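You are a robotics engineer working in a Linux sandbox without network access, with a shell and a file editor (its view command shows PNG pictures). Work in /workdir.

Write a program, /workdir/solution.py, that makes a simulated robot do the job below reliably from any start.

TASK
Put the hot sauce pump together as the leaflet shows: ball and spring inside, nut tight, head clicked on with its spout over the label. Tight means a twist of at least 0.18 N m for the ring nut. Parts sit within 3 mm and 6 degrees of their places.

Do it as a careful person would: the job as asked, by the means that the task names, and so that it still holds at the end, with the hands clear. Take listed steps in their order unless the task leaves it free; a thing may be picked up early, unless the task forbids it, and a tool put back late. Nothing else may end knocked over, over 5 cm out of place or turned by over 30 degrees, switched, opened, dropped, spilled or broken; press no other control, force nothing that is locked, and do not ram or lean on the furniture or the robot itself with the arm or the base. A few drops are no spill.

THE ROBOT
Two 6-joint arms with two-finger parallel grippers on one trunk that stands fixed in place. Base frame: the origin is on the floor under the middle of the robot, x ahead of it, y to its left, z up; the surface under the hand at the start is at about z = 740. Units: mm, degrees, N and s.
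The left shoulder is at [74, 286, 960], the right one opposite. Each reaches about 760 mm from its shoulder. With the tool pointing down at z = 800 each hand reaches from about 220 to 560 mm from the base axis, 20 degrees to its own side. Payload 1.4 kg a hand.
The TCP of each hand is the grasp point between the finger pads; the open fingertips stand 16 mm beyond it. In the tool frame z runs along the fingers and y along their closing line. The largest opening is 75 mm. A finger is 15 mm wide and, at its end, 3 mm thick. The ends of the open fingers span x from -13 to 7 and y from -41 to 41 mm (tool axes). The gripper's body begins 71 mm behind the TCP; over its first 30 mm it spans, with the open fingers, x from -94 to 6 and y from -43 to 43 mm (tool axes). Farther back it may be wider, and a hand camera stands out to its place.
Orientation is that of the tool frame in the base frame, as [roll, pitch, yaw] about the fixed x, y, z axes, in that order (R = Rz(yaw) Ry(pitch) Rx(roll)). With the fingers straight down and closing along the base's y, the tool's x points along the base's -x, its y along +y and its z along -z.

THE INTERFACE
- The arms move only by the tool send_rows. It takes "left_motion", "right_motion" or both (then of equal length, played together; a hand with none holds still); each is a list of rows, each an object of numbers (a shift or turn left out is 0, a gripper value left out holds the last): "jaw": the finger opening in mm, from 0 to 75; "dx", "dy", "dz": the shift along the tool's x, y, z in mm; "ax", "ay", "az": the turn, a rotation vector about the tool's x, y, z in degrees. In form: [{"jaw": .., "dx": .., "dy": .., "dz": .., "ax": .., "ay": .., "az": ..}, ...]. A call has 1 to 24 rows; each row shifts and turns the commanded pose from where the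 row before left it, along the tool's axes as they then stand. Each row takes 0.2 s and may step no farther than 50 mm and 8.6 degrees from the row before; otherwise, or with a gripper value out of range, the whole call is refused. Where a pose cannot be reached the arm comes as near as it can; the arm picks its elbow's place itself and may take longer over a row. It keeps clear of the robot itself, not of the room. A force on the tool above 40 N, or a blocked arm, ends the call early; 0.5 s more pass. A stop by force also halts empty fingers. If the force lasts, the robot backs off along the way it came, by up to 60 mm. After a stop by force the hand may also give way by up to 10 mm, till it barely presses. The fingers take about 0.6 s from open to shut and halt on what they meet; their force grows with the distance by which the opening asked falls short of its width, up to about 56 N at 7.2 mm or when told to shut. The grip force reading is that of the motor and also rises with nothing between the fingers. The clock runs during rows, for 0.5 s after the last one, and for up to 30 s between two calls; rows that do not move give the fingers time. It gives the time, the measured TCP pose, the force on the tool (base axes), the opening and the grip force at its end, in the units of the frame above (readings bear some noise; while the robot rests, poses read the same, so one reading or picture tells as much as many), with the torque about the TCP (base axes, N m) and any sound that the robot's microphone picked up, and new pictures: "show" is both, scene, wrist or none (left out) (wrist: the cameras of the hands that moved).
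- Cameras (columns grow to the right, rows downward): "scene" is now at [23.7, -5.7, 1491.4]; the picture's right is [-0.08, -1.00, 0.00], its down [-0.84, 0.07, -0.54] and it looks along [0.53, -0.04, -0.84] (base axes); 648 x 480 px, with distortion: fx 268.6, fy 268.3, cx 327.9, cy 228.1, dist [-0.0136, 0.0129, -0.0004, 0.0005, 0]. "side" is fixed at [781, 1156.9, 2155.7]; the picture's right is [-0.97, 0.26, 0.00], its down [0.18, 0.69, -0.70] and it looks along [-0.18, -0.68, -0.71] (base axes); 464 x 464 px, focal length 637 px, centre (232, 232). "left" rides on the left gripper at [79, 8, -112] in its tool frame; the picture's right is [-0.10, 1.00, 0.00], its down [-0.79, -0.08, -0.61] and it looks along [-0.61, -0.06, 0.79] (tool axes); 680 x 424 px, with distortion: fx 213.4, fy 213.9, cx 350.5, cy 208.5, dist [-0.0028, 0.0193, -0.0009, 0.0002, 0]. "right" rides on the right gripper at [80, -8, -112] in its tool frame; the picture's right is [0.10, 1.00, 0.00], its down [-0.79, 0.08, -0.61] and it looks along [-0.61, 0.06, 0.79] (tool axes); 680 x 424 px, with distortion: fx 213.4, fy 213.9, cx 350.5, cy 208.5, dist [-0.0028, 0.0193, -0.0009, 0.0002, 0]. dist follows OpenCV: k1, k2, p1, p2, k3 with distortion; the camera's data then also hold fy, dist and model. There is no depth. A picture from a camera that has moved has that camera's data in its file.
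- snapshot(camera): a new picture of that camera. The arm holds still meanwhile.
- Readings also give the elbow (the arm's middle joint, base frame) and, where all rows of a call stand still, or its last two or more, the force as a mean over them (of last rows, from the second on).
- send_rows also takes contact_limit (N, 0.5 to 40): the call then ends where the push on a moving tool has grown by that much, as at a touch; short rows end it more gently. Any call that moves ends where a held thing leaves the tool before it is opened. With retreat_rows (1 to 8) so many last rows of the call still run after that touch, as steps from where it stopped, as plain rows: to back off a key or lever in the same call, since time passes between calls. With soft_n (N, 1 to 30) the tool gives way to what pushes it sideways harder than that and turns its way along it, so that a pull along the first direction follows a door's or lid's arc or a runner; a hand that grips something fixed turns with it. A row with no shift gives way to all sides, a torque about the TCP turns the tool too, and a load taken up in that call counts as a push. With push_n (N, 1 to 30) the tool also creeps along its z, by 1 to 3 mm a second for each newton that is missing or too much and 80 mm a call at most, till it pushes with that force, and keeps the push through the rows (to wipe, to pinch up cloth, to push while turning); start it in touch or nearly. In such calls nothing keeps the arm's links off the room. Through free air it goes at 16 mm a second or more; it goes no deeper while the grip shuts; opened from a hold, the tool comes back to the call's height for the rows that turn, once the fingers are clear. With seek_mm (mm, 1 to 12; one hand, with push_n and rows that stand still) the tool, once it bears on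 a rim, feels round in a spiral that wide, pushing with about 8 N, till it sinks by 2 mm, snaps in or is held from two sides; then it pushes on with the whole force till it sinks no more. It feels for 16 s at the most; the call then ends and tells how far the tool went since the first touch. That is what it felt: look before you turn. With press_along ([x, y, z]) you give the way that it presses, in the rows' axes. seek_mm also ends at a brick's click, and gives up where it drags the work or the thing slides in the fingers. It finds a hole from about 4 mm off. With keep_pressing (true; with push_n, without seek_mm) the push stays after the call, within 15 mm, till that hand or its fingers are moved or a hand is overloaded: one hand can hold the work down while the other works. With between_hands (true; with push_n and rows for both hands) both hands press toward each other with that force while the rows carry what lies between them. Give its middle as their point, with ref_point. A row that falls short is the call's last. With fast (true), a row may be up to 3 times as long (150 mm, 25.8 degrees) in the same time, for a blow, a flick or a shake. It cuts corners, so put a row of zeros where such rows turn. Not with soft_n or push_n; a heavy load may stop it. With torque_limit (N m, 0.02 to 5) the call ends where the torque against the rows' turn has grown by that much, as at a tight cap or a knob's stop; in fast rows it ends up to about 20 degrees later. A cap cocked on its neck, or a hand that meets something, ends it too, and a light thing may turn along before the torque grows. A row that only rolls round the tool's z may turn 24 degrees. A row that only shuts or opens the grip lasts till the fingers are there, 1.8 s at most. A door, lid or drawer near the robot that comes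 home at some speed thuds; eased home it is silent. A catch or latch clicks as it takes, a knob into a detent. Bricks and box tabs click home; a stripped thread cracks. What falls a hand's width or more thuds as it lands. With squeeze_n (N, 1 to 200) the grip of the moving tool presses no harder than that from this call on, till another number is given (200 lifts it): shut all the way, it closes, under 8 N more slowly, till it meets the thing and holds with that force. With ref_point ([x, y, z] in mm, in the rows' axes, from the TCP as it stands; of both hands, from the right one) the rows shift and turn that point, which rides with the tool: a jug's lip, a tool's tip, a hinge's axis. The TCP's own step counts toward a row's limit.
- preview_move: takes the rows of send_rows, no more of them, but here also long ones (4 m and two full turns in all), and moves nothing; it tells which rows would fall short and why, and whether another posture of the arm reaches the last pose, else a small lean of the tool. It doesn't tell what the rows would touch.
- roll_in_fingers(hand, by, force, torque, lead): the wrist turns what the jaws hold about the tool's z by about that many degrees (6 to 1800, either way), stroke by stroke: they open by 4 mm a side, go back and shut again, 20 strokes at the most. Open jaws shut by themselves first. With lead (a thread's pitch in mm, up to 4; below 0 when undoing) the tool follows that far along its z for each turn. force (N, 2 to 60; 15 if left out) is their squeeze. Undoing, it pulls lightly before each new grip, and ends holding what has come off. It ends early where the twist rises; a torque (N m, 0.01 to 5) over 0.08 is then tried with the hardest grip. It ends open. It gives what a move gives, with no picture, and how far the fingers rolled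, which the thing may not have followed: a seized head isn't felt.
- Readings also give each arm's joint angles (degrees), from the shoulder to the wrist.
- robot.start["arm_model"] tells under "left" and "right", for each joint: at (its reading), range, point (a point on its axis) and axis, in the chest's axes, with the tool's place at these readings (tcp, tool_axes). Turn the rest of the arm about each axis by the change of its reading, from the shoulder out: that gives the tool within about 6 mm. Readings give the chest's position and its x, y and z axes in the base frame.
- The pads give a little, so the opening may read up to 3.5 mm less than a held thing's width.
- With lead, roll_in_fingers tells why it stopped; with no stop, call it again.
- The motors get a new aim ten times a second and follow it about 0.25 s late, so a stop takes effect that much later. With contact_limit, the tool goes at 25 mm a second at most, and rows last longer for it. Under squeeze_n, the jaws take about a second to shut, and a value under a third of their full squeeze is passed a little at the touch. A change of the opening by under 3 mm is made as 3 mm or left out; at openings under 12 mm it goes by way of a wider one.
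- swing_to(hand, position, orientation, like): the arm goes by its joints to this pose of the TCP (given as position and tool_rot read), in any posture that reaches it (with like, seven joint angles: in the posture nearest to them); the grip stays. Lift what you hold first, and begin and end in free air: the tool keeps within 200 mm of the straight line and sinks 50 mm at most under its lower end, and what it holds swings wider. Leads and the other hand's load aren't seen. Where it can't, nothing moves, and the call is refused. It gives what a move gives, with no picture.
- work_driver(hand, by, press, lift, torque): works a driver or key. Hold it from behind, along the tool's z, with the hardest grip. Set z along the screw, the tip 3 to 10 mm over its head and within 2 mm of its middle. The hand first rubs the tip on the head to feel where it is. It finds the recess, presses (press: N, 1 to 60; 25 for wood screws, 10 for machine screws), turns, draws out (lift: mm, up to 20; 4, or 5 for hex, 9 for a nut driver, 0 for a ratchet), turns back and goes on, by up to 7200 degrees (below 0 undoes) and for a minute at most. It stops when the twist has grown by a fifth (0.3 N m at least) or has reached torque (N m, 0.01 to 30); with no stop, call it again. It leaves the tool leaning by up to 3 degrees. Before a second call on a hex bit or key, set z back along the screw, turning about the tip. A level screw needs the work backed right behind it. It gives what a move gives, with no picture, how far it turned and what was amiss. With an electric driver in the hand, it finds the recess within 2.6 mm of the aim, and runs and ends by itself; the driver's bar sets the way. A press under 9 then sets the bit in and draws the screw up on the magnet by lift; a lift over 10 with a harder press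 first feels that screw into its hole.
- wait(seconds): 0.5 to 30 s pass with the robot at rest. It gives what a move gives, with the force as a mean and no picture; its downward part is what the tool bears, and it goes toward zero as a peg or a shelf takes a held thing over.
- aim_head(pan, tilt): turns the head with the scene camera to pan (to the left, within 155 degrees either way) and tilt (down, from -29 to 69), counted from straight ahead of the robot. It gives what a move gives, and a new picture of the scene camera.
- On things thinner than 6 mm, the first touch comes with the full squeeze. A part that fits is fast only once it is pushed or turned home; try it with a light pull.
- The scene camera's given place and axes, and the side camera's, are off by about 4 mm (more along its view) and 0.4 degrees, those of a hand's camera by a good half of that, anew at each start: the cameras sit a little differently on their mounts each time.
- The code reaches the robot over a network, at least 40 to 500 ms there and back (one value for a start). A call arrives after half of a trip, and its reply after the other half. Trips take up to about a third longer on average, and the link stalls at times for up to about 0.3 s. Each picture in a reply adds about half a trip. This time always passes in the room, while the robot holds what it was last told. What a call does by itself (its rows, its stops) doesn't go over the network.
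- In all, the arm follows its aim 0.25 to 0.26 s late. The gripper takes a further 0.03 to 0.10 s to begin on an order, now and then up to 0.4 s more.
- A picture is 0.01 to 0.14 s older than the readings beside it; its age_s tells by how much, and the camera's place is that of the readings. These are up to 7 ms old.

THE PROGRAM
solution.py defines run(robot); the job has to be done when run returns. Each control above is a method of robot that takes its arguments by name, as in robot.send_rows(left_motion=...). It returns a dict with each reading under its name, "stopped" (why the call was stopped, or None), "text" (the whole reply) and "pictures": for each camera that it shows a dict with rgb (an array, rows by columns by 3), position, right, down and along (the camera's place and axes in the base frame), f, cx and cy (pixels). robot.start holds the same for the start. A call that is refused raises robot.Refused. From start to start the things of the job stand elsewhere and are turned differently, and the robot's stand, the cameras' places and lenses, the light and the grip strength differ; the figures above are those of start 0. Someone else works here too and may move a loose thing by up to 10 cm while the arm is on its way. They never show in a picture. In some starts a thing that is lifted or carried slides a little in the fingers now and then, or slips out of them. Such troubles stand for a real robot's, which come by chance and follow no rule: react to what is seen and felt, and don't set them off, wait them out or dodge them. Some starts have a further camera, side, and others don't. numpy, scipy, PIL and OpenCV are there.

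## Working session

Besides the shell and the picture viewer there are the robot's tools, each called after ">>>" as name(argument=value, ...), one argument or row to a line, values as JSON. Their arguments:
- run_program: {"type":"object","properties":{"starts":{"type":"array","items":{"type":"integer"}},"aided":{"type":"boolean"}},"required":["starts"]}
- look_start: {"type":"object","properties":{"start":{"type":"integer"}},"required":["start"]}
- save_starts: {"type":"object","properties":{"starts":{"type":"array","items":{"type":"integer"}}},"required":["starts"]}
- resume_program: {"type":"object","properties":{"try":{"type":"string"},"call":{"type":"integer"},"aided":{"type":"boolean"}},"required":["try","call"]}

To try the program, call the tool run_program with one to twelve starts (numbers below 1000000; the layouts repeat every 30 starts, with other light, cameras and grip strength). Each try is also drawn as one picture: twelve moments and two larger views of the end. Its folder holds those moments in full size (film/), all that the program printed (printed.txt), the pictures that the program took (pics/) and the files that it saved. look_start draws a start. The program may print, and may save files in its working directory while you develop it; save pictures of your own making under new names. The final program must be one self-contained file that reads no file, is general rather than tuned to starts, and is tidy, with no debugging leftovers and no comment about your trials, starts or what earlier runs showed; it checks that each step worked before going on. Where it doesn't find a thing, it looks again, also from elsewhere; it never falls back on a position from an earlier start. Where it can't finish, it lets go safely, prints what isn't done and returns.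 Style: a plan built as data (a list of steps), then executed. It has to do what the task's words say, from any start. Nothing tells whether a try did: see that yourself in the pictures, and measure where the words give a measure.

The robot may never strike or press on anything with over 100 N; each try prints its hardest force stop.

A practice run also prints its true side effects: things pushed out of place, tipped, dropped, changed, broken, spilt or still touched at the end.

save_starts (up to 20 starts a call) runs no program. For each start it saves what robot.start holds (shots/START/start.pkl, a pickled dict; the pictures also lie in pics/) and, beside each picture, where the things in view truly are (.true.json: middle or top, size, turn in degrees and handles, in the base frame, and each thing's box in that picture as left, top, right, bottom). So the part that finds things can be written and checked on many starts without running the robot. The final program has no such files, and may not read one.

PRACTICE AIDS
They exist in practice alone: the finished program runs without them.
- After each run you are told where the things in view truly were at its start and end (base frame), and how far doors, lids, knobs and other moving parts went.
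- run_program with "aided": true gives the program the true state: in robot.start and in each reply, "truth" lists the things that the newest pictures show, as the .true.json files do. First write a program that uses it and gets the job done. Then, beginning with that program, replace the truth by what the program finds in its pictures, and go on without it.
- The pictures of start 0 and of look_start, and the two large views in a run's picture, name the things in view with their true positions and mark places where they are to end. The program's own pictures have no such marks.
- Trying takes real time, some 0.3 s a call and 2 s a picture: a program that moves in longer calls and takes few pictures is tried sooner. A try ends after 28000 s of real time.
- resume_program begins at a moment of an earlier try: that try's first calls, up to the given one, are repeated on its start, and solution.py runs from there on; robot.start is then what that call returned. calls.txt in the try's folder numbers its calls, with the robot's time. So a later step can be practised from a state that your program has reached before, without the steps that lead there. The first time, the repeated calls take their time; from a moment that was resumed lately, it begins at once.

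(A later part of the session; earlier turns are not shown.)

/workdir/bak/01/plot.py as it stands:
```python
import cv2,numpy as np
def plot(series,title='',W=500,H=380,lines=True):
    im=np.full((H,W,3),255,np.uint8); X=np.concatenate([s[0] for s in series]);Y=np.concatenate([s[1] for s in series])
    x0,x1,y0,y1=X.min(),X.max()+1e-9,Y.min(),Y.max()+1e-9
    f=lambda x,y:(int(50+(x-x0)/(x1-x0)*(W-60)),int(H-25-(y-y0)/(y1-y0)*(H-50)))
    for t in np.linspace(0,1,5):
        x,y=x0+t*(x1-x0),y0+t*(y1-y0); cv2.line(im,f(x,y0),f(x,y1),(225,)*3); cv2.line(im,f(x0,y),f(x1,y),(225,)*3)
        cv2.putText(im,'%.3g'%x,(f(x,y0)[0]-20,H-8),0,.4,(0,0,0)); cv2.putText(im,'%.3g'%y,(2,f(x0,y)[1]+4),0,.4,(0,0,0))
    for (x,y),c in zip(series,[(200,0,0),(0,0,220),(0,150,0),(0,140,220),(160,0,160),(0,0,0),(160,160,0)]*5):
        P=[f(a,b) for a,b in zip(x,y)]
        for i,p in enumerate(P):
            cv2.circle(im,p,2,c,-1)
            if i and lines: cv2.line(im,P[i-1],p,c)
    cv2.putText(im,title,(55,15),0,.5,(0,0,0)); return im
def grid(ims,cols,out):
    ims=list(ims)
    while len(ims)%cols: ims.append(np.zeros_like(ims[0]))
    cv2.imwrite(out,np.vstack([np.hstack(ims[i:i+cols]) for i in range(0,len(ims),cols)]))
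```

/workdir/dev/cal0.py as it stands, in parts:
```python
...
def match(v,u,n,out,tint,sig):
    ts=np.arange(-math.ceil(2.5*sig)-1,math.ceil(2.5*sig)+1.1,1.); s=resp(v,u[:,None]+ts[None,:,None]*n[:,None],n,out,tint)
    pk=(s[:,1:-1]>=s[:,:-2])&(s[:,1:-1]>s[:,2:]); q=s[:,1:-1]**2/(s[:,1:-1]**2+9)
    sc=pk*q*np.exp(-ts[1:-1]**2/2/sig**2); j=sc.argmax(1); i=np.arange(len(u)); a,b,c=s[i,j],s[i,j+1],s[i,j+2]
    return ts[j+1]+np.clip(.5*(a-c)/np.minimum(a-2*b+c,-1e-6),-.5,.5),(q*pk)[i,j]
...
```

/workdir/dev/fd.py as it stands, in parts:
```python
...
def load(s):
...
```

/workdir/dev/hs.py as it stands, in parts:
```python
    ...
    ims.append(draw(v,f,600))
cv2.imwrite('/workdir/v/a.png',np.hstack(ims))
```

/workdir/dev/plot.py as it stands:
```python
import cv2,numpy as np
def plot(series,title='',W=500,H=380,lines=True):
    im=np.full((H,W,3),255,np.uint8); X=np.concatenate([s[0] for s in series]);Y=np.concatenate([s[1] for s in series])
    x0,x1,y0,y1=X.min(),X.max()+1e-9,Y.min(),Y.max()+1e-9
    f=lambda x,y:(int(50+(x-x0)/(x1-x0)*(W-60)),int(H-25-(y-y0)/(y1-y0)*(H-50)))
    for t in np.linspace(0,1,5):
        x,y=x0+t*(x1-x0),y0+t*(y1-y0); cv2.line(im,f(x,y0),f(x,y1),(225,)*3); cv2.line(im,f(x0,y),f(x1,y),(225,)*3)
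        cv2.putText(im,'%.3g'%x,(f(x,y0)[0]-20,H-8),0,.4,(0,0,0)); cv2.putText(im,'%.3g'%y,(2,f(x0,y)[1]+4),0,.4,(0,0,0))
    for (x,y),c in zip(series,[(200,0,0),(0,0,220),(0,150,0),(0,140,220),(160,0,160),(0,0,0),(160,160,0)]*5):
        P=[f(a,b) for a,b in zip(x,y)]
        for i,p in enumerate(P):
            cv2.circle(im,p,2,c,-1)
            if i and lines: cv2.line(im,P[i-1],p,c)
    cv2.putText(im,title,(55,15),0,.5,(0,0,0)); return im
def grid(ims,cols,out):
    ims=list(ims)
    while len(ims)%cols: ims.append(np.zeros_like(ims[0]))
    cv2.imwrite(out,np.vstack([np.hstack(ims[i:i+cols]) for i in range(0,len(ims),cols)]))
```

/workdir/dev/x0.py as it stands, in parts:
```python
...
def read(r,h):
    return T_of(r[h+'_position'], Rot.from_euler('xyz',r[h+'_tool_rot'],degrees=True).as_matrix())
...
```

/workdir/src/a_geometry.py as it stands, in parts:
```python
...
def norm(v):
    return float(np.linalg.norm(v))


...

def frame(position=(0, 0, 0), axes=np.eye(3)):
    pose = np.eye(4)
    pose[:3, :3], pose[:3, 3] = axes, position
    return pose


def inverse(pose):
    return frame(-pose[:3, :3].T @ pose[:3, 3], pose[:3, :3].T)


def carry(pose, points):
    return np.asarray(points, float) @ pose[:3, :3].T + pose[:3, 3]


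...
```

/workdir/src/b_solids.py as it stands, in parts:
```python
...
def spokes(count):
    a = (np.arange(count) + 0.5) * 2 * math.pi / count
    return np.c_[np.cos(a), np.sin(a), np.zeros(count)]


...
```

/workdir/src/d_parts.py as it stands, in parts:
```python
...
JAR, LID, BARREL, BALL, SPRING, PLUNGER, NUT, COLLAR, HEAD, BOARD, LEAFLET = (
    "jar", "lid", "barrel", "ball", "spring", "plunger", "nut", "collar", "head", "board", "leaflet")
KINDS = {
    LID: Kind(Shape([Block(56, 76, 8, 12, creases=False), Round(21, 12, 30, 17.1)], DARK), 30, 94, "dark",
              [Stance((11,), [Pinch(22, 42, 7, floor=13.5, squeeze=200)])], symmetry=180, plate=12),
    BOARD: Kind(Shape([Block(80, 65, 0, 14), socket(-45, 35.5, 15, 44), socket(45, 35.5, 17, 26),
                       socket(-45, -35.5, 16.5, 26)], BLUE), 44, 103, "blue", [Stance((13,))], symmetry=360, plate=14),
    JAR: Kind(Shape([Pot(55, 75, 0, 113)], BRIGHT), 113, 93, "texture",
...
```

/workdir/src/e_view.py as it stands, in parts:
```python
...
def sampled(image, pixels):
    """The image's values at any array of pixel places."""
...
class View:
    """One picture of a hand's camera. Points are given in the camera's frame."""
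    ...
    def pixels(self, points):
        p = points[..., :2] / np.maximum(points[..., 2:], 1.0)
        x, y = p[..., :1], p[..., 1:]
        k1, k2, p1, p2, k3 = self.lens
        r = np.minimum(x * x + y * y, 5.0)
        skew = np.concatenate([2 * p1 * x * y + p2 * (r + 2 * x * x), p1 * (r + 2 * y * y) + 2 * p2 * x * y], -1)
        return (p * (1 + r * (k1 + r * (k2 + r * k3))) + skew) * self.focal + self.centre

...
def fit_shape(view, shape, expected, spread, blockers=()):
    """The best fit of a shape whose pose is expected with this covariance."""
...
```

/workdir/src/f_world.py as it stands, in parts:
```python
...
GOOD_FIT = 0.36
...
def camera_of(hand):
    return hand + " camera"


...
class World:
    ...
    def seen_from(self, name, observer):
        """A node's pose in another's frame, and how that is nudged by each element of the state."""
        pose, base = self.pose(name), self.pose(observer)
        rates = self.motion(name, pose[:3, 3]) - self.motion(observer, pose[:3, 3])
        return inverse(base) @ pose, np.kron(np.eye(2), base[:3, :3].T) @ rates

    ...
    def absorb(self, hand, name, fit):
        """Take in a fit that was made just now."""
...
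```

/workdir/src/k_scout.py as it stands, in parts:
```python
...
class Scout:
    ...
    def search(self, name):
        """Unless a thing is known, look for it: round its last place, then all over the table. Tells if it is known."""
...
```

>>> run_program(
  starts=[1003,1007,1012,1018,1021,1026],
)

```text
start 1003: the program ran to its end; ended at 1507 s after 483 calls; force stops 0; side effects: none; picture: runs/050_start1003/film.png
truly, at the start (base frame, mm): steel sauce jar middle [477.0, -133.0, 796.0], turned 101.0 degrees; pump lid middle [496.0, 37.0, 755.0], turned -76.0 degrees; pump barrel middle [471.0, -561.0, 792.0], turned 102.0 degrees; valve ball middle [539.0, -297.0, 761.0], turned -108.0 degrees; pump spring middle [392.0, -484.0, 760.0], turned 95.0 degrees; pump plunger middle [352.0, -451.0, 780.0], turned -78.0 degrees; portion collar middle [309.0, 55.0, 747.0], turned 175.0 degrees; ring nut middle [311.0, -227.0, 750.0], turned -11.0 degrees; spout head middle [579.0, 241.0, 754.0], turned -87.0 degrees; drying board middle [539.0, -333.0, 762.0], turned -87.0 degrees; red tape gun middle [329.0, 759.0, 769.0], turned 10.0 degrees
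truly, at the end (base frame, mm): steel sauce jar middle [315.0, -70.0, 796.0], turned 103.0 degrees; pump lid middle [315.0, -70.0, 860.0], turned -78.0 degrees; pump barrel middle [316.0, -70.0, 826.0], turned 177.0 degrees; pump spring middle [317.0, -70.0, 825.0], turned 163.0 degrees; pump plunger middle [315.0, -70.0, 885.0], turned -12.0 degrees; portion collar middle [316.0, -70.0, 889.0], turned -171.0 degrees; ring nut middle [315.0, -70.0, 871.0], turned -18.0 degrees; spout head middle [357.0, -62.0, 926.0], turned 102.0 degrees; drying board middle [539.0, -333.0, 762.0], turned -87.0 degrees; red tape gun middle [329.0, 759.0, 769.0], turned 10.0 degrees
bring the jar within reach: the left arm stopped: stopped in row 11 (left hand): the held thing left the tool; the commanded pose is now the measured one
bring the jar within reach: the jar is not where it was
The pump is together.

start 1007: the program ran to its end; ended at 1734 s after 522 calls; force stops 0; side effects: none; picture: runs/050_start1007/film.png
truly, at the start (base frame, mm): steel sauce jar middle [511.0, -22.0, 796.0], turned -3.0 degrees; pump lid middle [594.0, 153.0, 755.0], turned -101.0 degrees; pump barrel middle [483.0, -387.0, 792.0], turned 108.0 degrees; valve ball middle [533.0, -375.0, 747.0], turned -78.0 degrees; pump spring middle [596.0, -224.0, 774.0], turned -71.0 degrees; pump plunger middle [394.0, -113.0, 780.0], turned 32.0 degrees; portion collar middle [445.0, 161.0, 747.0], turned -2.0 degrees; ring nut middle [388.0, -199.0, 750.0], turned 0.0 degrees; spout head middle [313.0, -13.0, 754.0], turned -29.0 degrees; drying board middle [610.0, -217.0, 762.0], turned -116.0 degrees
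truly, at the end (base frame, mm): steel sauce jar middle [284.0, 61.0, 796.0], turned -2.0 degrees; pump lid middle [284.0, 60.0, 860.0], turned 178.0 degrees; portion collar middle [284.0, 60.0, 889.0], turned -28.0 degrees; ring nut middle [284.0, 60.0, 871.0], turned 37.0 degrees; spout head middle [282.0, 18.0, 926.0], turned -1.0 degrees
put the lid on the jar: the left arm stopped: stopped in row 11 (left hand): the held thing left the tool; the commanded pose is now the measured one
put the spring into the barrel: the spring does not show at its place
put the spring into the barrel: the fingers did not close on the spring
put the spring into the barrel: the spring is not where it was
The pump is together.

start 1012: the program ran to its end; ended at 1290 s after 397 calls; force stops 0; side effects: none; picture: runs/050_start1012/film.png
truly, at the start (base frame, mm): steel sauce jar middle [513.0, -154.0, 796.0], turned 8.0 degrees; pump lid middle [532.0, 60.0, 755.0], turned -73.0 degrees; pump barrel middle [383.0, -117.0, 792.0], turned 71.0 degrees; valve ball middle [440.0, -432.0, 747.0], turned -120.0 degrees; pump spring middle [553.0, -316.0, 774.0], turned 35.0 degrees; pump plunger middle [490.0, -525.0, 780.0], turned -130.0 degrees; portion collar middle [649.0, -97.0, 747.0], turned 148.0 degrees; ring nut middle [537.0, -455.0, 750.0], turned -89.0 degrees; spout head middle [659.0, -251.0, 754.0], turned -33.0 degrees; drying board middle [520.0, -330.0, 762.0], turned -90.0 degrees
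truly, at the end (base frame, mm): steel sauce jar middle [297.0, -69.0, 796.0], turned 8.0 degrees; pump lid middle [297.0, -70.0, 860.0], turned -173.0 degrees; pump barrel middle [297.0, -69.0, 826.0], turned 89.0 degrees; valve ball middle [296.0, -69.0, 793.0], turned -118.0 degrees; pump spring middle [296.0, -69.0, 825.0], turned 180.0 degrees; pump plunger middle [296.0, -69.0, 885.0], turned -59.0 degrees; portion collar middle [296.0, -69.0, 889.0], turned -178.0 degrees; ring nut middle [297.0, -70.0, 871.0], turned -10.0 degrees; spout head middle [302.0, -112.0, 926.0], turned 8.0 degrees; drying board middle [520.0, -330.0, 762.0], turned -90.0 degrees
The pump is together.

start 1018: the program ran to its end; ended at 1296 s after 421 calls; force stops 0; side effects: none; picture: runs/050_start1018/film.png
truly, at the start (base frame, mm): steel sauce jar middle [520.0, -145.0, 796.0], turned -95.0 degrees; pump lid middle [503.0, 11.0, 755.0], turned 79.0 degrees; pump barrel middle [516.0, -541.0, 792.0], turned 145.0 degrees; valve ball middle [337.0, -170.0, 747.0], turned -32.0 degrees; pump spring middle [454.0, -326.0, 774.0], turned -40.0 degrees; pump plunger middle [550.0, -436.0, 780.0], turned -6.0 degrees; portion collar middle [522.0, 168.0, 747.0], turned 70.0 degrees; ring nut middle [248.0, -265.0, 750.0], turned 123.0 degrees; spout head middle [398.0, 194.0, 754.0], turned 87.0 degrees; drying board middle [470.0, -318.0, 762.0], turned -95.0 degrees
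truly, at the end (base frame, mm): steel sauce jar middle [300.0, -61.0, 796.0], turned -94.0 degrees; pump lid middle [301.0, -61.0, 860.0], turned 86.0 degrees; pump barrel middle [302.0, -61.0, 826.0], turned -134.0 degrees; pump spring middle [303.0, -61.0, 825.0], turned 18.0 degrees; pump plunger middle [301.0, -61.0, 885.0], turned 73.0 degrees; portion collar middle [301.0, -61.0, 889.0], turned 29.0 degrees; ring nut middle [301.0, -61.0, 871.0], turned 94.0 degrees; spout head middle [258.0, -58.0, 925.0], turned -94.0 degrees; drying board middle [470.0, -318.0, 762.0], turned -95.0 degrees; red tape gun middle [329.0, 759.0, 769.0], turned 10.0 degrees
put the plunger into the barrel: the right arm stopped: stopped in row 16 (right hand): the held thing left the tool; the commanded pose is now the measured one
The pump is together.

start 1021: the program ran to its end; ended at 1252 s after 411 calls; force stops 0; side effects: none; picture: runs/050_start1021/film.png
truly, at the start (base frame, mm): steel sauce jar middle [563.0, 145.0, 796.0], turned 80.0 degrees; pump lid middle [330.0, 175.0, 755.0], turned 68.0 degrees; pump barrel middle [550.0, -292.0, 792.0], turned -46.0 degrees; valve ball middle [554.0, 13.0, 747.0], turned 7.0 degrees; pump spring middle [341.0, -180.0, 760.0], turned 57.0 degrees; pump plunger middle [435.0, -34.0, 780.0], turned -130.0 degrees; portion collar middle [446.0, 368.0, 747.0], turned 43.0 degrees; ring nut middle [336.0, 7.0, 750.0], turned 133.0 degrees; spout head middle [575.0, 380.0, 754.0], turned -68.0 degrees; drying board middle [470.0, -180.0, 762.0], turned -90.0 degrees
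truly, at the end (base frame, mm): steel sauce jar middle [297.0, 49.0, 796.0], turned 79.0 degrees; pump lid middle [297.0, 49.0, 860.0], turned 78.0 degrees; portion collar middle [297.0, 49.0, 889.0], turned -20.0 degrees; ring nut middle [297.0, 49.0, 871.0], turned 127.0 degrees; spout head middle [339.0, 40.0, 926.0], turned 78.0 degrees
The pump is together.

start 1026: the program ran to its end; ended at 1507 s after 468 calls; force stops 0; side effects: none; picture: runs/050_start1026/film.png
truly, at the start (base frame, mm): steel sauce jar middle [538.0, -7.0, 796.0], turned -92.0 degrees; pump lid middle [581.0, 166.0, 755.0], turned -156.0 degrees; pump barrel middle [429.0, -224.0, 792.0], turned 179.0 degrees; valve ball middle [553.0, -314.0, 747.0], turned 143.0 degrees; pump spring middle [511.0, -274.0, 760.0], turned -25.0 degrees; pump plunger middle [405.0, -86.0, 780.0], turned 8.0 degrees; portion collar middle [573.0, 351.0, 747.0], turned -71.0 degrees; ring nut middle [637.0, -176.0, 750.0], turned -169.0 degrees; spout head middle [498.0, 352.0, 754.0], turned 173.0 degrees; drying board middle [520.0, -180.0, 762.0], turned -90.0 degrees
truly, at the end (base frame, mm): steel sauce jar middle [307.0, -29.0, 796.0], turned -90.0 degrees; pump lid middle [307.0, -29.0, 860.0], turned 90.0 degrees; portion collar middle [306.0, -29.0, 889.0], turned -126.0 degrees; ring nut middle [307.0, -29.0, 871.0], turned -140.0 degrees; spout head middle [264.0, -28.0, 927.0], turned -90.0 degrees
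The pump is together.
```

```bash
cd /workdir; ls runs/050_start1007 runs/050_start1007/film | head -40; ls runs/050_start1007/pics | wc -l; tail -3 runs/050_start1007/calls.txt | cut -c1-300
```

```text
runs/050_start1007:
calls.txt
film
film.png
pics
printed.txt
solution.py

runs/050_start1007/film:
00_0s.png
01_39s.png
02_126s.png
03_183s.png
04_264s.png
05_417s.png
06_580s.png
07_892s.png
08_1054s.png
09_1235s.png
10_1531s.png
11_1734s.png
524
520 1727.5 s send_rows
521 1732.4 s send_rows
522 1733.4 s swing_to
```

View /workdir/runs/050_start1007/film.png

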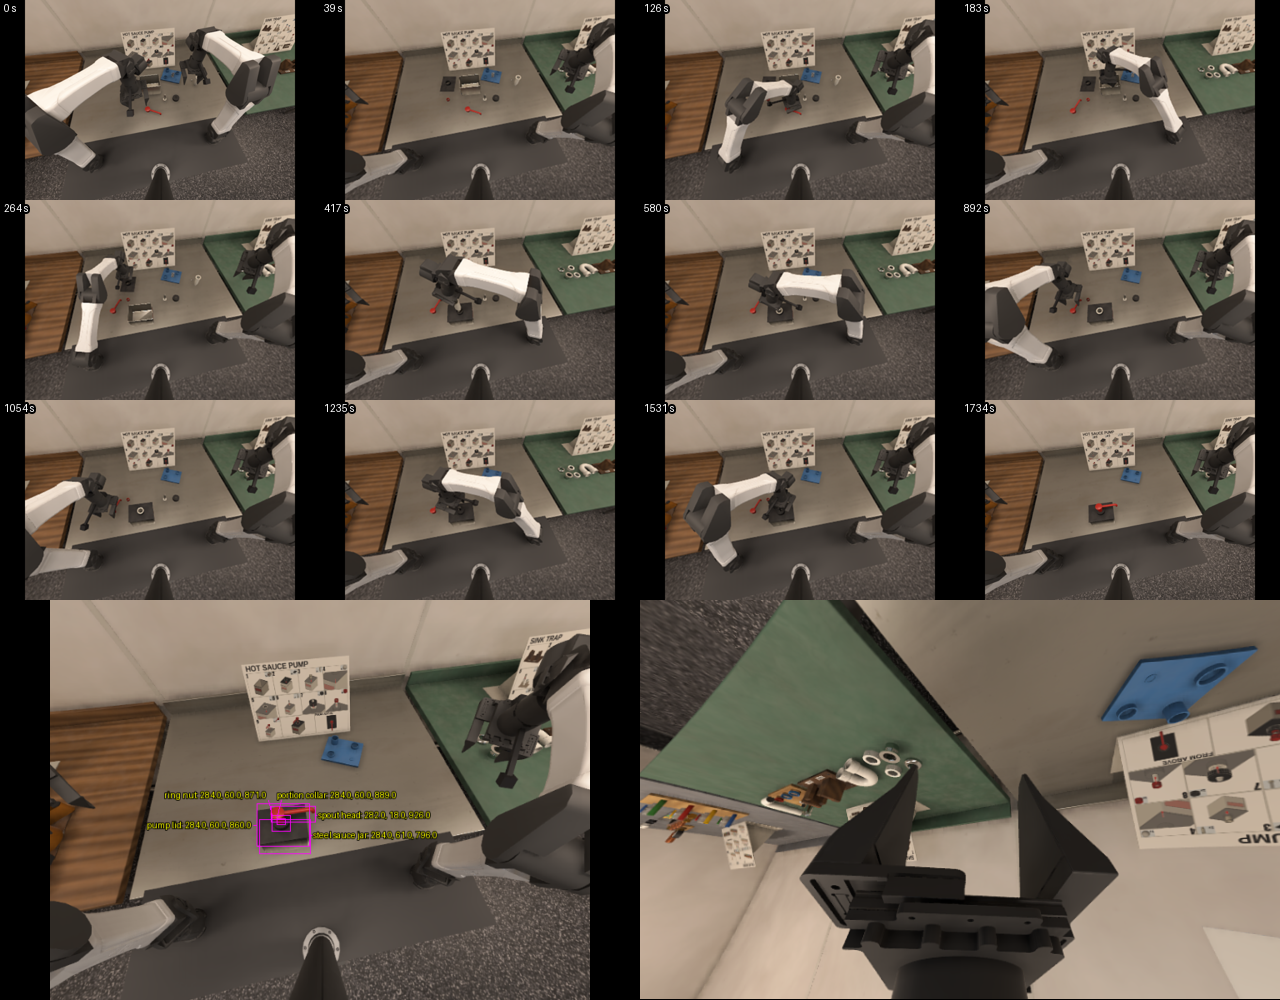

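```bash
cd /workdir && ls runs/050_start1007/pics | head -8; cat runs/050_start1007/pics/$(ls runs/050_start1007/pics | grep json | sed -n 40p); cat > dev/down.py <<'E'
# pictures taken straight down the barrel: down.py run:start x y ...
import sys,glob,json,cv2,numpy as np
rows=[]
a=sys.argv[1:]
for r,x,y in zip(a[::3],a[1::3],a[2::3]):
    top=np.array([float(x),float(y),878.]); ims=[]
    for f in sorted(glob.glob('/workdir/runs/%s_start%s/pics/*.json'%tuple(r.split(':')))):
        if 'scene' in f or 'side' in f: continue
        c=json.load(open(f)); p=np.array(c['position'])
        if np.linalg.norm(p[:2]-top[:2])<32 and 105<p[2]-top[2]<175:
            v=top-p; u=np.array([v@c['right'],v@c['down']])/(v@c['along'])*c['f']+[c['cx'],c['cy']]
            im=cv2.imread(f[:-5]+'.png'); k=2.0
            M=np.array([[k,0,110-k*u[0]],[0,k,110-k*u[1]]]); im=cv2.warpAffine(im,M,(220,220),flags=cv2.INTER_CUBIC)
            im=(255*(im/255.)**.7).astype(np.uint8); cv2.putText(im,r+' '+f.split('/')[-1][:5],(3,14),0,.5,(0,255,255)); ims.append(im)
    ims=ims[:7]
    rows.append(np.hstack(ims+[np.zeros((220,220,3),np.uint8)]*(7-len(ims))))
cv2.imwrite('/workdir/v/a.png',np.vstack(rows))
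E
python dev/down.py 050:1003 315 -70 050:1007 284 60 050:1012 297 -69 050:1018 301 -61 050:1021 297 49 050:1026 307 -29
```

```text
000_left.json
000_left.png
000_right.json
000_right.png
000_scene.json
000_scene.png
011_left.json
011_left.png
{"position": [499.6, 245.1, 982.9], "right": [0.8259, 0.2579, 0.5015], "down": [-0.214, -0.6794, 0.7019], "along": [0.5216, -0.687, -0.5059], "f": 213.4, "cx": 350.5, "cy": 208.5, "fy": 213.9, "dist": [-0.0028, 0.0193, -0.0009, 0.0002, 0], "model": "radial", "age_s": 0.02}
```

View /workdir/v/a.png

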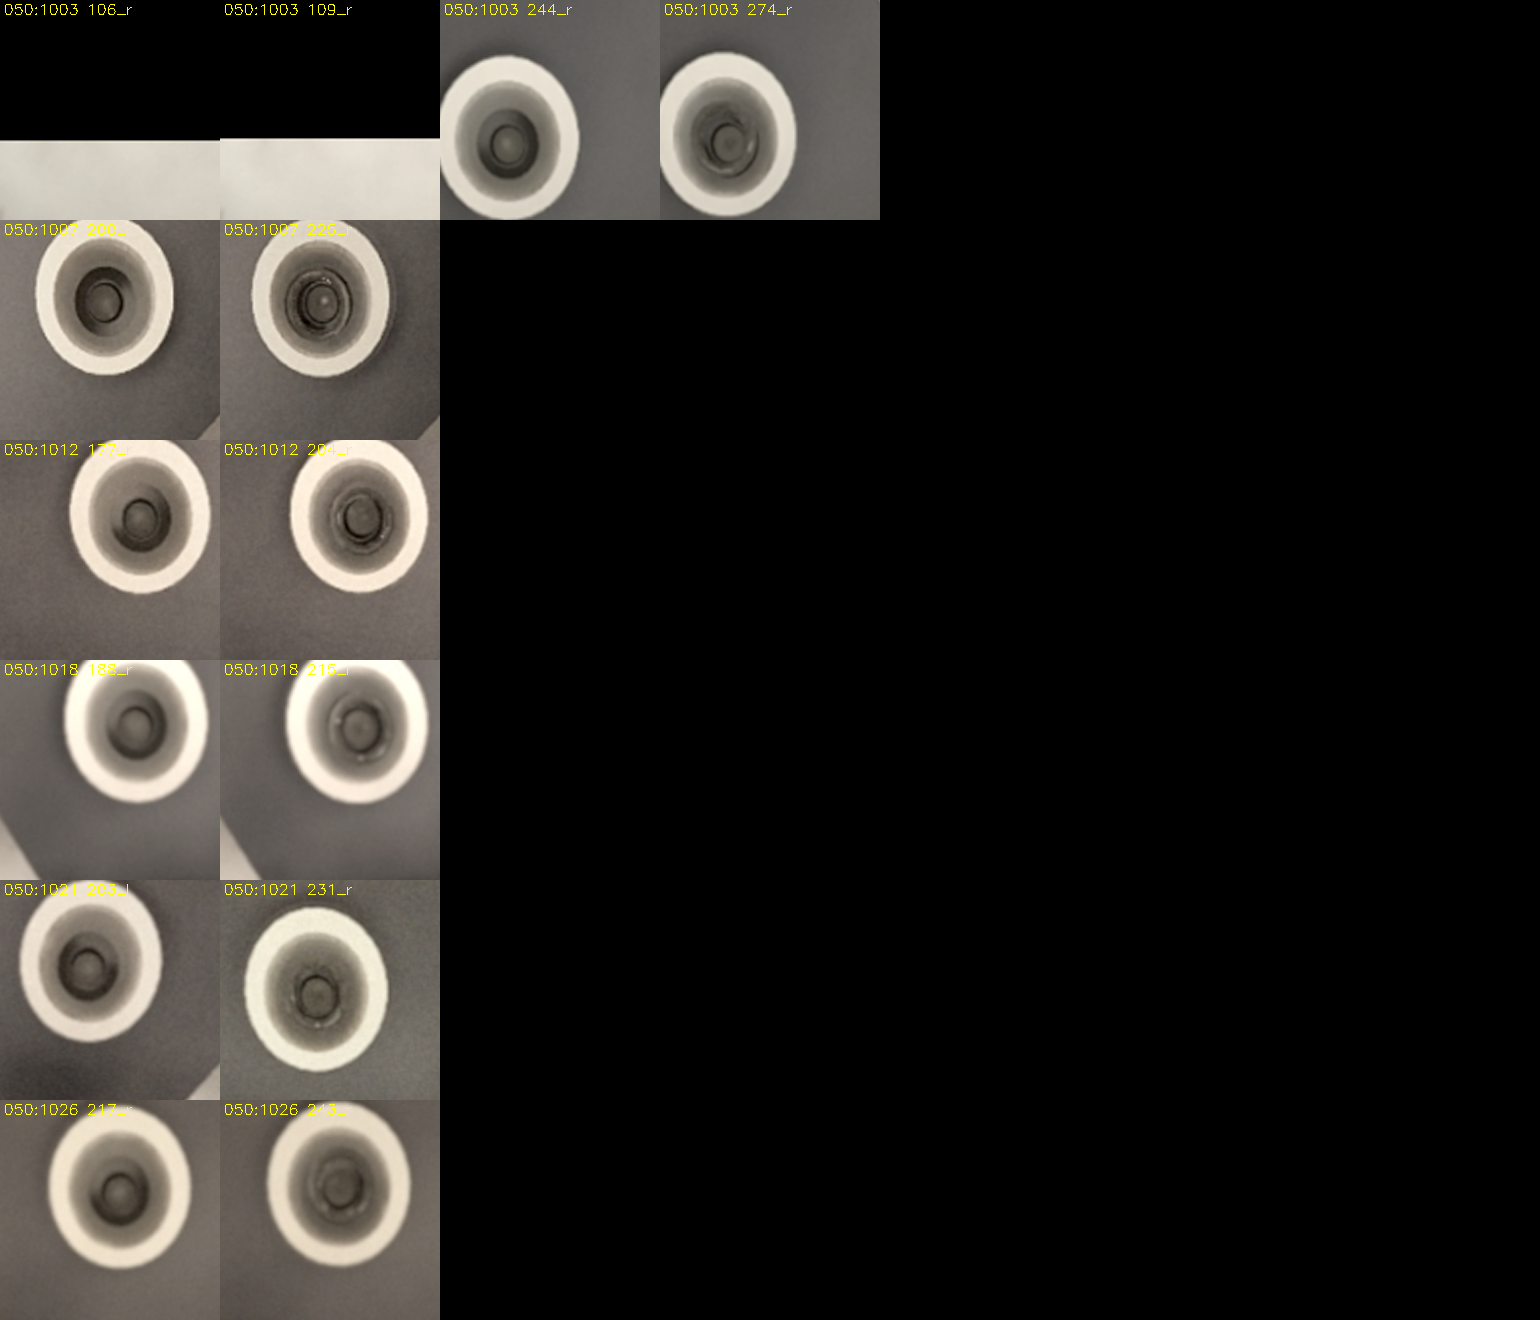

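```bash
cd /workdir && cat > dev/ins.py <<'E'
exec(open('/workdir/dev/base.py').read())
import re,json
World.fit=_fit
data=[]
for d in sorted(glob.glob('/workdir/runs/0[34]*')):
    if not os.path.exists(d+'/out.txt'): continue
    pic=None
    for l in open(d+'/out.txt'):
        m=re.match(r'\s+pic (\d+) (\w) (.*)',l)
        if m: pic=int(m[1])
        m=re.search(r'\] inside (\w+) ([\d.]+)',l)
        if m:
            try: h,rep,w=pickle.load(open('%s/w%03d.pkl'%(d,pic),'rb'))
            except Exception: continue
            v=View(rep['pictures'][h])
            for n in (LID,BARREL):
                f=w.fit(v,h,n)
                if f.score>GOOD_FIT: w.absorb(h,n,f)
            data.append((d[-12:],m[1],rep['pictures'][h],w.seen_from(BARREL,camera_of(h))[0]))
for r,x,y,ns in ((1003,315,-70,('244_right','274_right')),(1007,284,60,('200_right','225_right')),(1012,297,-69,('177_right','204_right')),(1018,301,-61,('188_right','215_right')),(1021,297,49,('203_left','231_right')),(1026,307,-29,('217_right','243_right'))):
    for n,part in zip(ns,(BALL,SPRING)):
        f='/workdir/runs/050_start%d/pics/%s'%(r,n); c=json.load(open(f+'.json')); c['rgb']=cv2.imread(f+'.png')[:,:,::-1].copy(); v=View(c)
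        cam=frame(c['position'],Rotation.from_matrix(np.c_[c['right'],c['down'],c['along']]).as_matrix())
        fit=fit_shape(v,KINDS[BARREL].shape,inverse(cam)@frame((x,y,774)),np.diag([15,15,10,2.,2.,2.])**2)
        print(r,part,'%.2f'%fit.score,end=' | '); data.append((str(r),part,c,fit.pose))
pickle.dump(data,open('/workdir/dev/inside.pkl','wb')); print(len(data))
E
python dev/ins.py; grep -h "best spring" runs/0[34]*/out.txt | sed -E 's/.*\(//' | awk '{m=substr($4,2); s=substr($5,2)+0; r=s*(m/0.27>1?1:m/0.27)+0.25*m; printf "%.2f%s ", r, ($6?substr($6,1,1):"")}' | tr ' ' '\n' | sort | paste -sd' '; grep -h "best ball" runs/0[34]*/out.txt | sed -E 's/.*\(//' | awk '{m=substr($4,2); s=substr($5,2)+0; r=s*(m/0.27>1?1:m/0.27)+0.25*m; printf "%.2f ", r}' | tr ' ' '\n' | sort | paste -sd' '
```

```text
1003 ball 0.90 | 1003 spring 0.88 | 1007 ball 0.85 | 1007 spring 0.86 | 1012 ball 0.91 | 1012 spring 0.91 | 1018 ball 0.92 | 1018 spring 0.92 | 1021 ball 0.89 | 1021 spring 0.90 | 1026 ball 0.93 | 1026 spring 0.92 | 98
0.38L 0.39L 0.41L 0.43L 0.45L 0.52L 0.61L 0.67L 0.68 0.70 0.72 0.75 0.78 0.80 0.80 0.80 0.81 0.82 0.82 0.83 0.83 0.84 0.84 0.85 0.85 0.86 0.87 0.88 0.89 0.89 0.90 0.90 0.90 0.90 0.90 0.91 0.91L 0.92 0.92 0.92 0.92 0.93 0.93 0.96L 0.97L 0.97L 1.04
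0.73 0.80 0.81 0.83 0.83 0.84 0.84 0.84 0.85 0.85 0.86 0.86 0.87 0.88 0.88 0.89 0.90 0.90 0.90 0.91 0.93 0.93 0.94 0.95 0.95 0.96 0.96 0.97 0.97 0.97 0.98 0.98 0.99 0.99 1.01 1.01 1.02 1.02
```

```bash
cd /workdir && cat > dev/ins2.py <<'E'
exec(open('/workdir/dev/base.py').read())
data=pickle.load(open('/workdir/dev/inside.pkl','rb')); S={}
for d,part,pic,b in data:
    v=View(pic)
    ring=lambda r,z,im=v.colour,n=24:sampled(im,v.pixels(carry(b,r*spokes(n)+z*Z))).reshape(n,-1).mean(1)
    wall=ring(14.2,70).mean()
    st={'ball':ring(3,18).mean()/wall,'ring':ring(11.5,29).mean()/wall,'ring25':np.percentile(ring(11.5,29),25)/wall,
        'max':np.max([ring(11.5,z) for z in (20,25,29,34)],0).mean()/wall,
        'r/shoulder':ring(11.5,29).mean()/ring(14.2,40).mean(),'r/50':ring(11.5,29).mean()/ring(14.2,50).mean(),'r/ball':ring(11.5,29).mean()/ring(3,18).mean(),
        'r/ball22':ring(11.5,22).mean()/ring(3,18).mean(),'r/ball34':ring(11.5,34).mean()/ring(3,18).mean(),
        'step':ring(11.5,25).mean()/ring(11.5,60).mean(),'step2':ring(11.5,29).mean()/ring(11.5,55).mean(),'step3':ring(11.5,29).mean()/ring(11.5,65).mean(),'step4':ring(11.5,34).mean()/ring(11.5,65).mean()}
    for k,x in st.items(): S.setdefault(k,{}).setdefault(part,[]).append((float(x),d[-4:]))
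for k,x in S.items():
    a,b=sorted(x[BALL]),sorted(x[SPRING])
    print('%-10s'%k,'no spring',' '.join('%.2f'%e[0] for e in a[:1]+a[-4:]),'| spring',' '.join('%.2f(%s)'%e for e in b[:4]),'%.2f'%b[-1][0],len(a),len(b))
E
python dev/ins2.py
```

```text
ball       no spring 0.53 0.69 0.70 0.71 0.71 | spring 0.61(1012) 0.61(rt81) 0.62(t110) 0.62(t113) 0.74 49 49
ring       no spring 0.26 0.53 0.56 0.59 0.77 | spring 0.59(t114) 0.59(t135) 0.59(1018) 0.60(t147) 0.90 49 49
ring25     no spring 0.19 0.32 0.32 0.33 0.33 | spring 0.34(1018) 0.36(t147) 0.41(t135) 0.42(t171) 0.71 49 49
max        no spring 0.27 0.55 0.56 0.62 0.78 | spring 0.62(1018) 0.64(1003) 0.64(rt81) 0.64(t114) 0.95 49 49
r/shoulder no spring 0.30 0.65 0.67 0.68 0.81 | spring 0.70(t114) 0.73(1018) 0.74(t135) 0.75(t147) 1.25 49 49
r/50       no spring 0.29 0.60 0.61 0.64 0.80 | spring 0.67(t114) 0.69(1018) 0.71(t135) 0.73(t147) 1.13 49 49
r/ball     no spring 0.37 0.86 0.99 1.00 1.11 | spring 0.85(t114) 0.87(t135) 0.89(rt79) 0.90(t147) 1.42 49 49
r/ball22   no spring 0.37 0.86 0.96 0.96 1.11 | spring 0.84(rt79) 0.85(t135) 0.86(t171) 0.86(t114) 1.40 49 49
r/ball34   no spring 0.37 0.87 1.02 1.05 1.11 | spring 0.86(t114) 0.89(t135) 0.91(t147) 0.92(rt79) 1.43 49 49
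step       no spring 0.49 0.78 0.79 0.80 0.84 | spring 0.80(t170) 0.81(t145) 0.81(t135) 0.81(t114) 1.19 49 49
step2      no spring 0.60 0.85 0.85 0.86 0.87 | spring 0.84(t145) 0.84(t114) 0.85(t170) 0.85(t150) 1.14 49 49
step3      no spring 0.41 0.74 0.74 0.75 0.82 | spring 0.78(t114) 0.80(t135) 0.80(1018) 0.81(t147) 1.26 49 49
step4      no spring 0.41 0.75 0.77 0.78 0.83 | spring 0.78(t114) 0.81(1018) 0.81(t147) 0.82(t135) 1.26 49 49
```

```bash
cd /workdir && cat >> dev/ins2.py <<'E'
print([ (k,[round(e[0],2) for e in x[BALL]+x[SPRING] if e[1]=='1007']) for k,x in S.items()])
print(sorted(round(e[0],2) for e in S['ring'][BALL])); print(sorted(round(e[0],2) for e in S['ring'][SPRING]))
print(sorted(round(e[0],2) for e in S['ring25'][BALL])); print(sorted(round(e[0],2) for e in S['ring25'][SPRING]))
E
python dev/ins2.py | tail -5; grep -h "inside spring" runs/0[34]*/out.txt | awk '{printf "%.2f\n",$5}' | sort | paste -sd' '; grep -h "inside ball" runs/0[34]*/out.txt | awk '{printf "%.2f\n",$5}' | sort | paste -sd' '; sed -n 220,232p runs/050_start1007/calls.txt; ls runs/050_start1007/pics | grep png | awk -F_ '$1>=205 && $1<=345' | paste -sd' '
```

```text
[('ball', [0.6, 0.69]), ('ring', [0.45, 0.69]), ('ring25', [0.21, 0.47]), ('max', [0.47, 0.73]), ('r/shoulder', [0.5, 0.94]), ('r/50', [0.49, 0.88]), ('r/ball', [0.74, 1.0]), ('r/ball22', [0.73, 0.96]), ('r/ball34', [0.77, 1.0]), ('step', [0.59, 1.05]), ('step2', [0.66, 1.08]), ('step3', [0.55, 1.04]), ('step4', [0.57, 1.04])]
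[0.26, 0.36, 0.37, 0.37, 0.37, 0.37, 0.38, 0.38, 0.39, 0.39, 0.4, 0.4, 0.4, 0.4, 0.4, 0.41, 0.41, 0.41, 0.41, 0.41, 0.41, 0.42, 0.42, 0.42, 0.43, 0.43, 0.44, 0.44, 0.45, 0.45, 0.45, 0.45, 0.46, 0.46, 0.48, 0.48, 0.48, 0.48, 0.48, 0.49, 0.49, 0.52, 0.52, 0.53, 0.53, 0.53, 0.56, 0.59, 0.77]
[0.59, 0.59, 0.59, 0.6, 0.61, 0.62, 0.62, 0.62, 0.63, 0.63, 0.63, 0.64, 0.64, 0.65, 0.65, 0.65, 0.66, 0.66, 0.66, 0.66, 0.67, 0.67, 0.67, 0.68, 0.68, 0.69, 0.69, 0.69, 0.7, 0.7, 0.7, 0.71, 0.71, 0.72, 0.72, 0.72, 0.73, 0.73, 0.73, 0.74, 0.74, 0.74, 0.74, 0.76, 0.76, 0.77, 0.77, 0.78, 0.9]
[0.19, 0.2, 0.21, 0.22, 0.22, 0.23, 0.23, 0.23, 0.23, 0.24, 0.24, 0.24, 0.24, 0.24, 0.24, 0.24, 0.24, 0.24, 0.25, 0.25, 0.25, 0.25, 0.25, 0.25, 0.25, 0.25, 0.25, 0.25, 0.26, 0.26, 0.26, 0.26, 0.26, 0.27, 0.27, 0.27, 0.27, 0.27, 0.27, 0.27, 0.27, 0.28, 0.29, 0.29, 0.3, 0.32, 0.32, 0.33, 0.33]
[0.34, 0.36, 0.41, 0.42, 0.43, 0.45, 0.45, 0.46, 0.47, 0.47, 0.47, 0.47, 0.48, 0.48, 0.48, 0.49, 0.49, 0.5, 0.52, 0.53, 0.54, 0.54, 0.55, 0.55, 0.55, 0.56, 0.57, 0.57, 0.58, 0.58, 0.59, 0.59, 0.6, 0.6, 0.6, 0.61, 0.62, 0.62, 0.63, 0.64, 0.65, 0.65, 0.66, 0.66, 0.67, 0.69, 0.69, 0.7, 0.71]
0.56 0.59 0.60 0.61 0.61 0.61 0.62 0.63 0.63 0.63 0.64 0.64 0.64 0.65 0.65 0.65 0.66 0.67 0.67 0.67 0.67 0.67 0.70 0.70 0.71 0.71 0.72 0.72 0.72 0.72 0.72 0.72 0.73 0.74 0.74 0.75 0.75 0.75 0.76 0.76 0.77 0.78 0.90
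0.61 0.64 0.64 0.64 0.65 0.65 0.65 0.65 0.65 0.65 0.66 0.66 0.66 0.66 0.66 0.66 0.66 0.66 0.66 0.66 0.66 0.66 0.67 0.67 0.67 0.67 0.67 0.67 0.67 0.67 0.67 0.67 0.68 0.68 0.68 0.68 0.68 0.69 0.69 0.69 0.70 0.71 0.71
220 715.6 s send_rows
221 718.2 s send_rows
222 721.3 s send_rows
223 730.1 s send_rows
224 733.2 s send_rows
225 736.2 s send_rows
226 738.9 s send_rows
227 746.3 s send_rows
228 749.2 s send_rows
229 750.2 s swing_to
230 753.1 s send_rows
231 759.0 s send_rows
232 760.0 s send_rows
205_right.png 207_right.png 208_right.png 211_right.png 214_right.png 215_right.png 217_right.png 218_right.png 219_right.png 222_right.png 225_right.png 229_right.png 233_left.png 234_left.png 240_right.png 241_right.png 242_right.png 245_left.png 246_left.png 247_left.png 248_left.png 249_left.png 251_left.png 252_left.png 253_left.png 254_left.png 255_left.png 258_right.png 259_right.png 260_right.png 261_right.png 262_right.png 263_right.png 264_right.png 266_right.png 267_right.png 268_right.png 269_right.png 270_right.png 274_right.png 277_right.png 278_right.png 279_right.png 280_right.png 281_right.png 282_right.png 288_right.png 291_right.png 293_right.png 294_right.png 295_right.png 296_right.png 297_right.png 298_right.png 299_right.png 300_right.png 303_left.png 304_left.png 305_left.png 306_left.png 308_left.png 309_left.png 312_right.png 313_right.png 314_right.png 315_right.png 316_right.png 317_right.png 318_right.png 319_right.png 322_left.png 323_left.png 325_left.png 326_left.png 330_left.png 332_left.png 333_left.png 334_left.png 335_left.png 336_left.png 339_left.png 343_left.png 344_left.png 345_left.png
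```

```bash
cd /workdir && cat > dev/pv.py <<'E'
import sys,glob,cv2,numpy as np
d='/workdir/runs/%s_start%s/pics/'%tuple(sys.argv[1].split(':')); cols=int(sys.argv[2]); sc=float(sys.argv[3]); ims=[]
for n in sys.argv[4:]:
    f=sorted(glob.glob(d+'%03d_*.png'%int(n)))[0]; i=cv2.resize((255*(cv2.imread(f)[::-1,::-1]/255.)**.8).astype(np.uint8),None,fx=sc,fy=sc,interpolation=cv2.INTER_AREA); cv2.putText(i,f.split('/')[-1][:5],(3,16),0,.6,(0,255,255),2); ims.append(i)
while len(ims)%cols: ims.append(np.zeros_like(ims[0]))
cv2.imwrite('/workdir/v/a.png',np.vstack([np.hstack(ims[i:i+cols]) for i in range(0,len(ims),cols)]))
E
python dev/pv.py 050:1007 3 0.7 219 222 225 229 274 277 282 288 330 333 336 339
```

```text
(no output)
```

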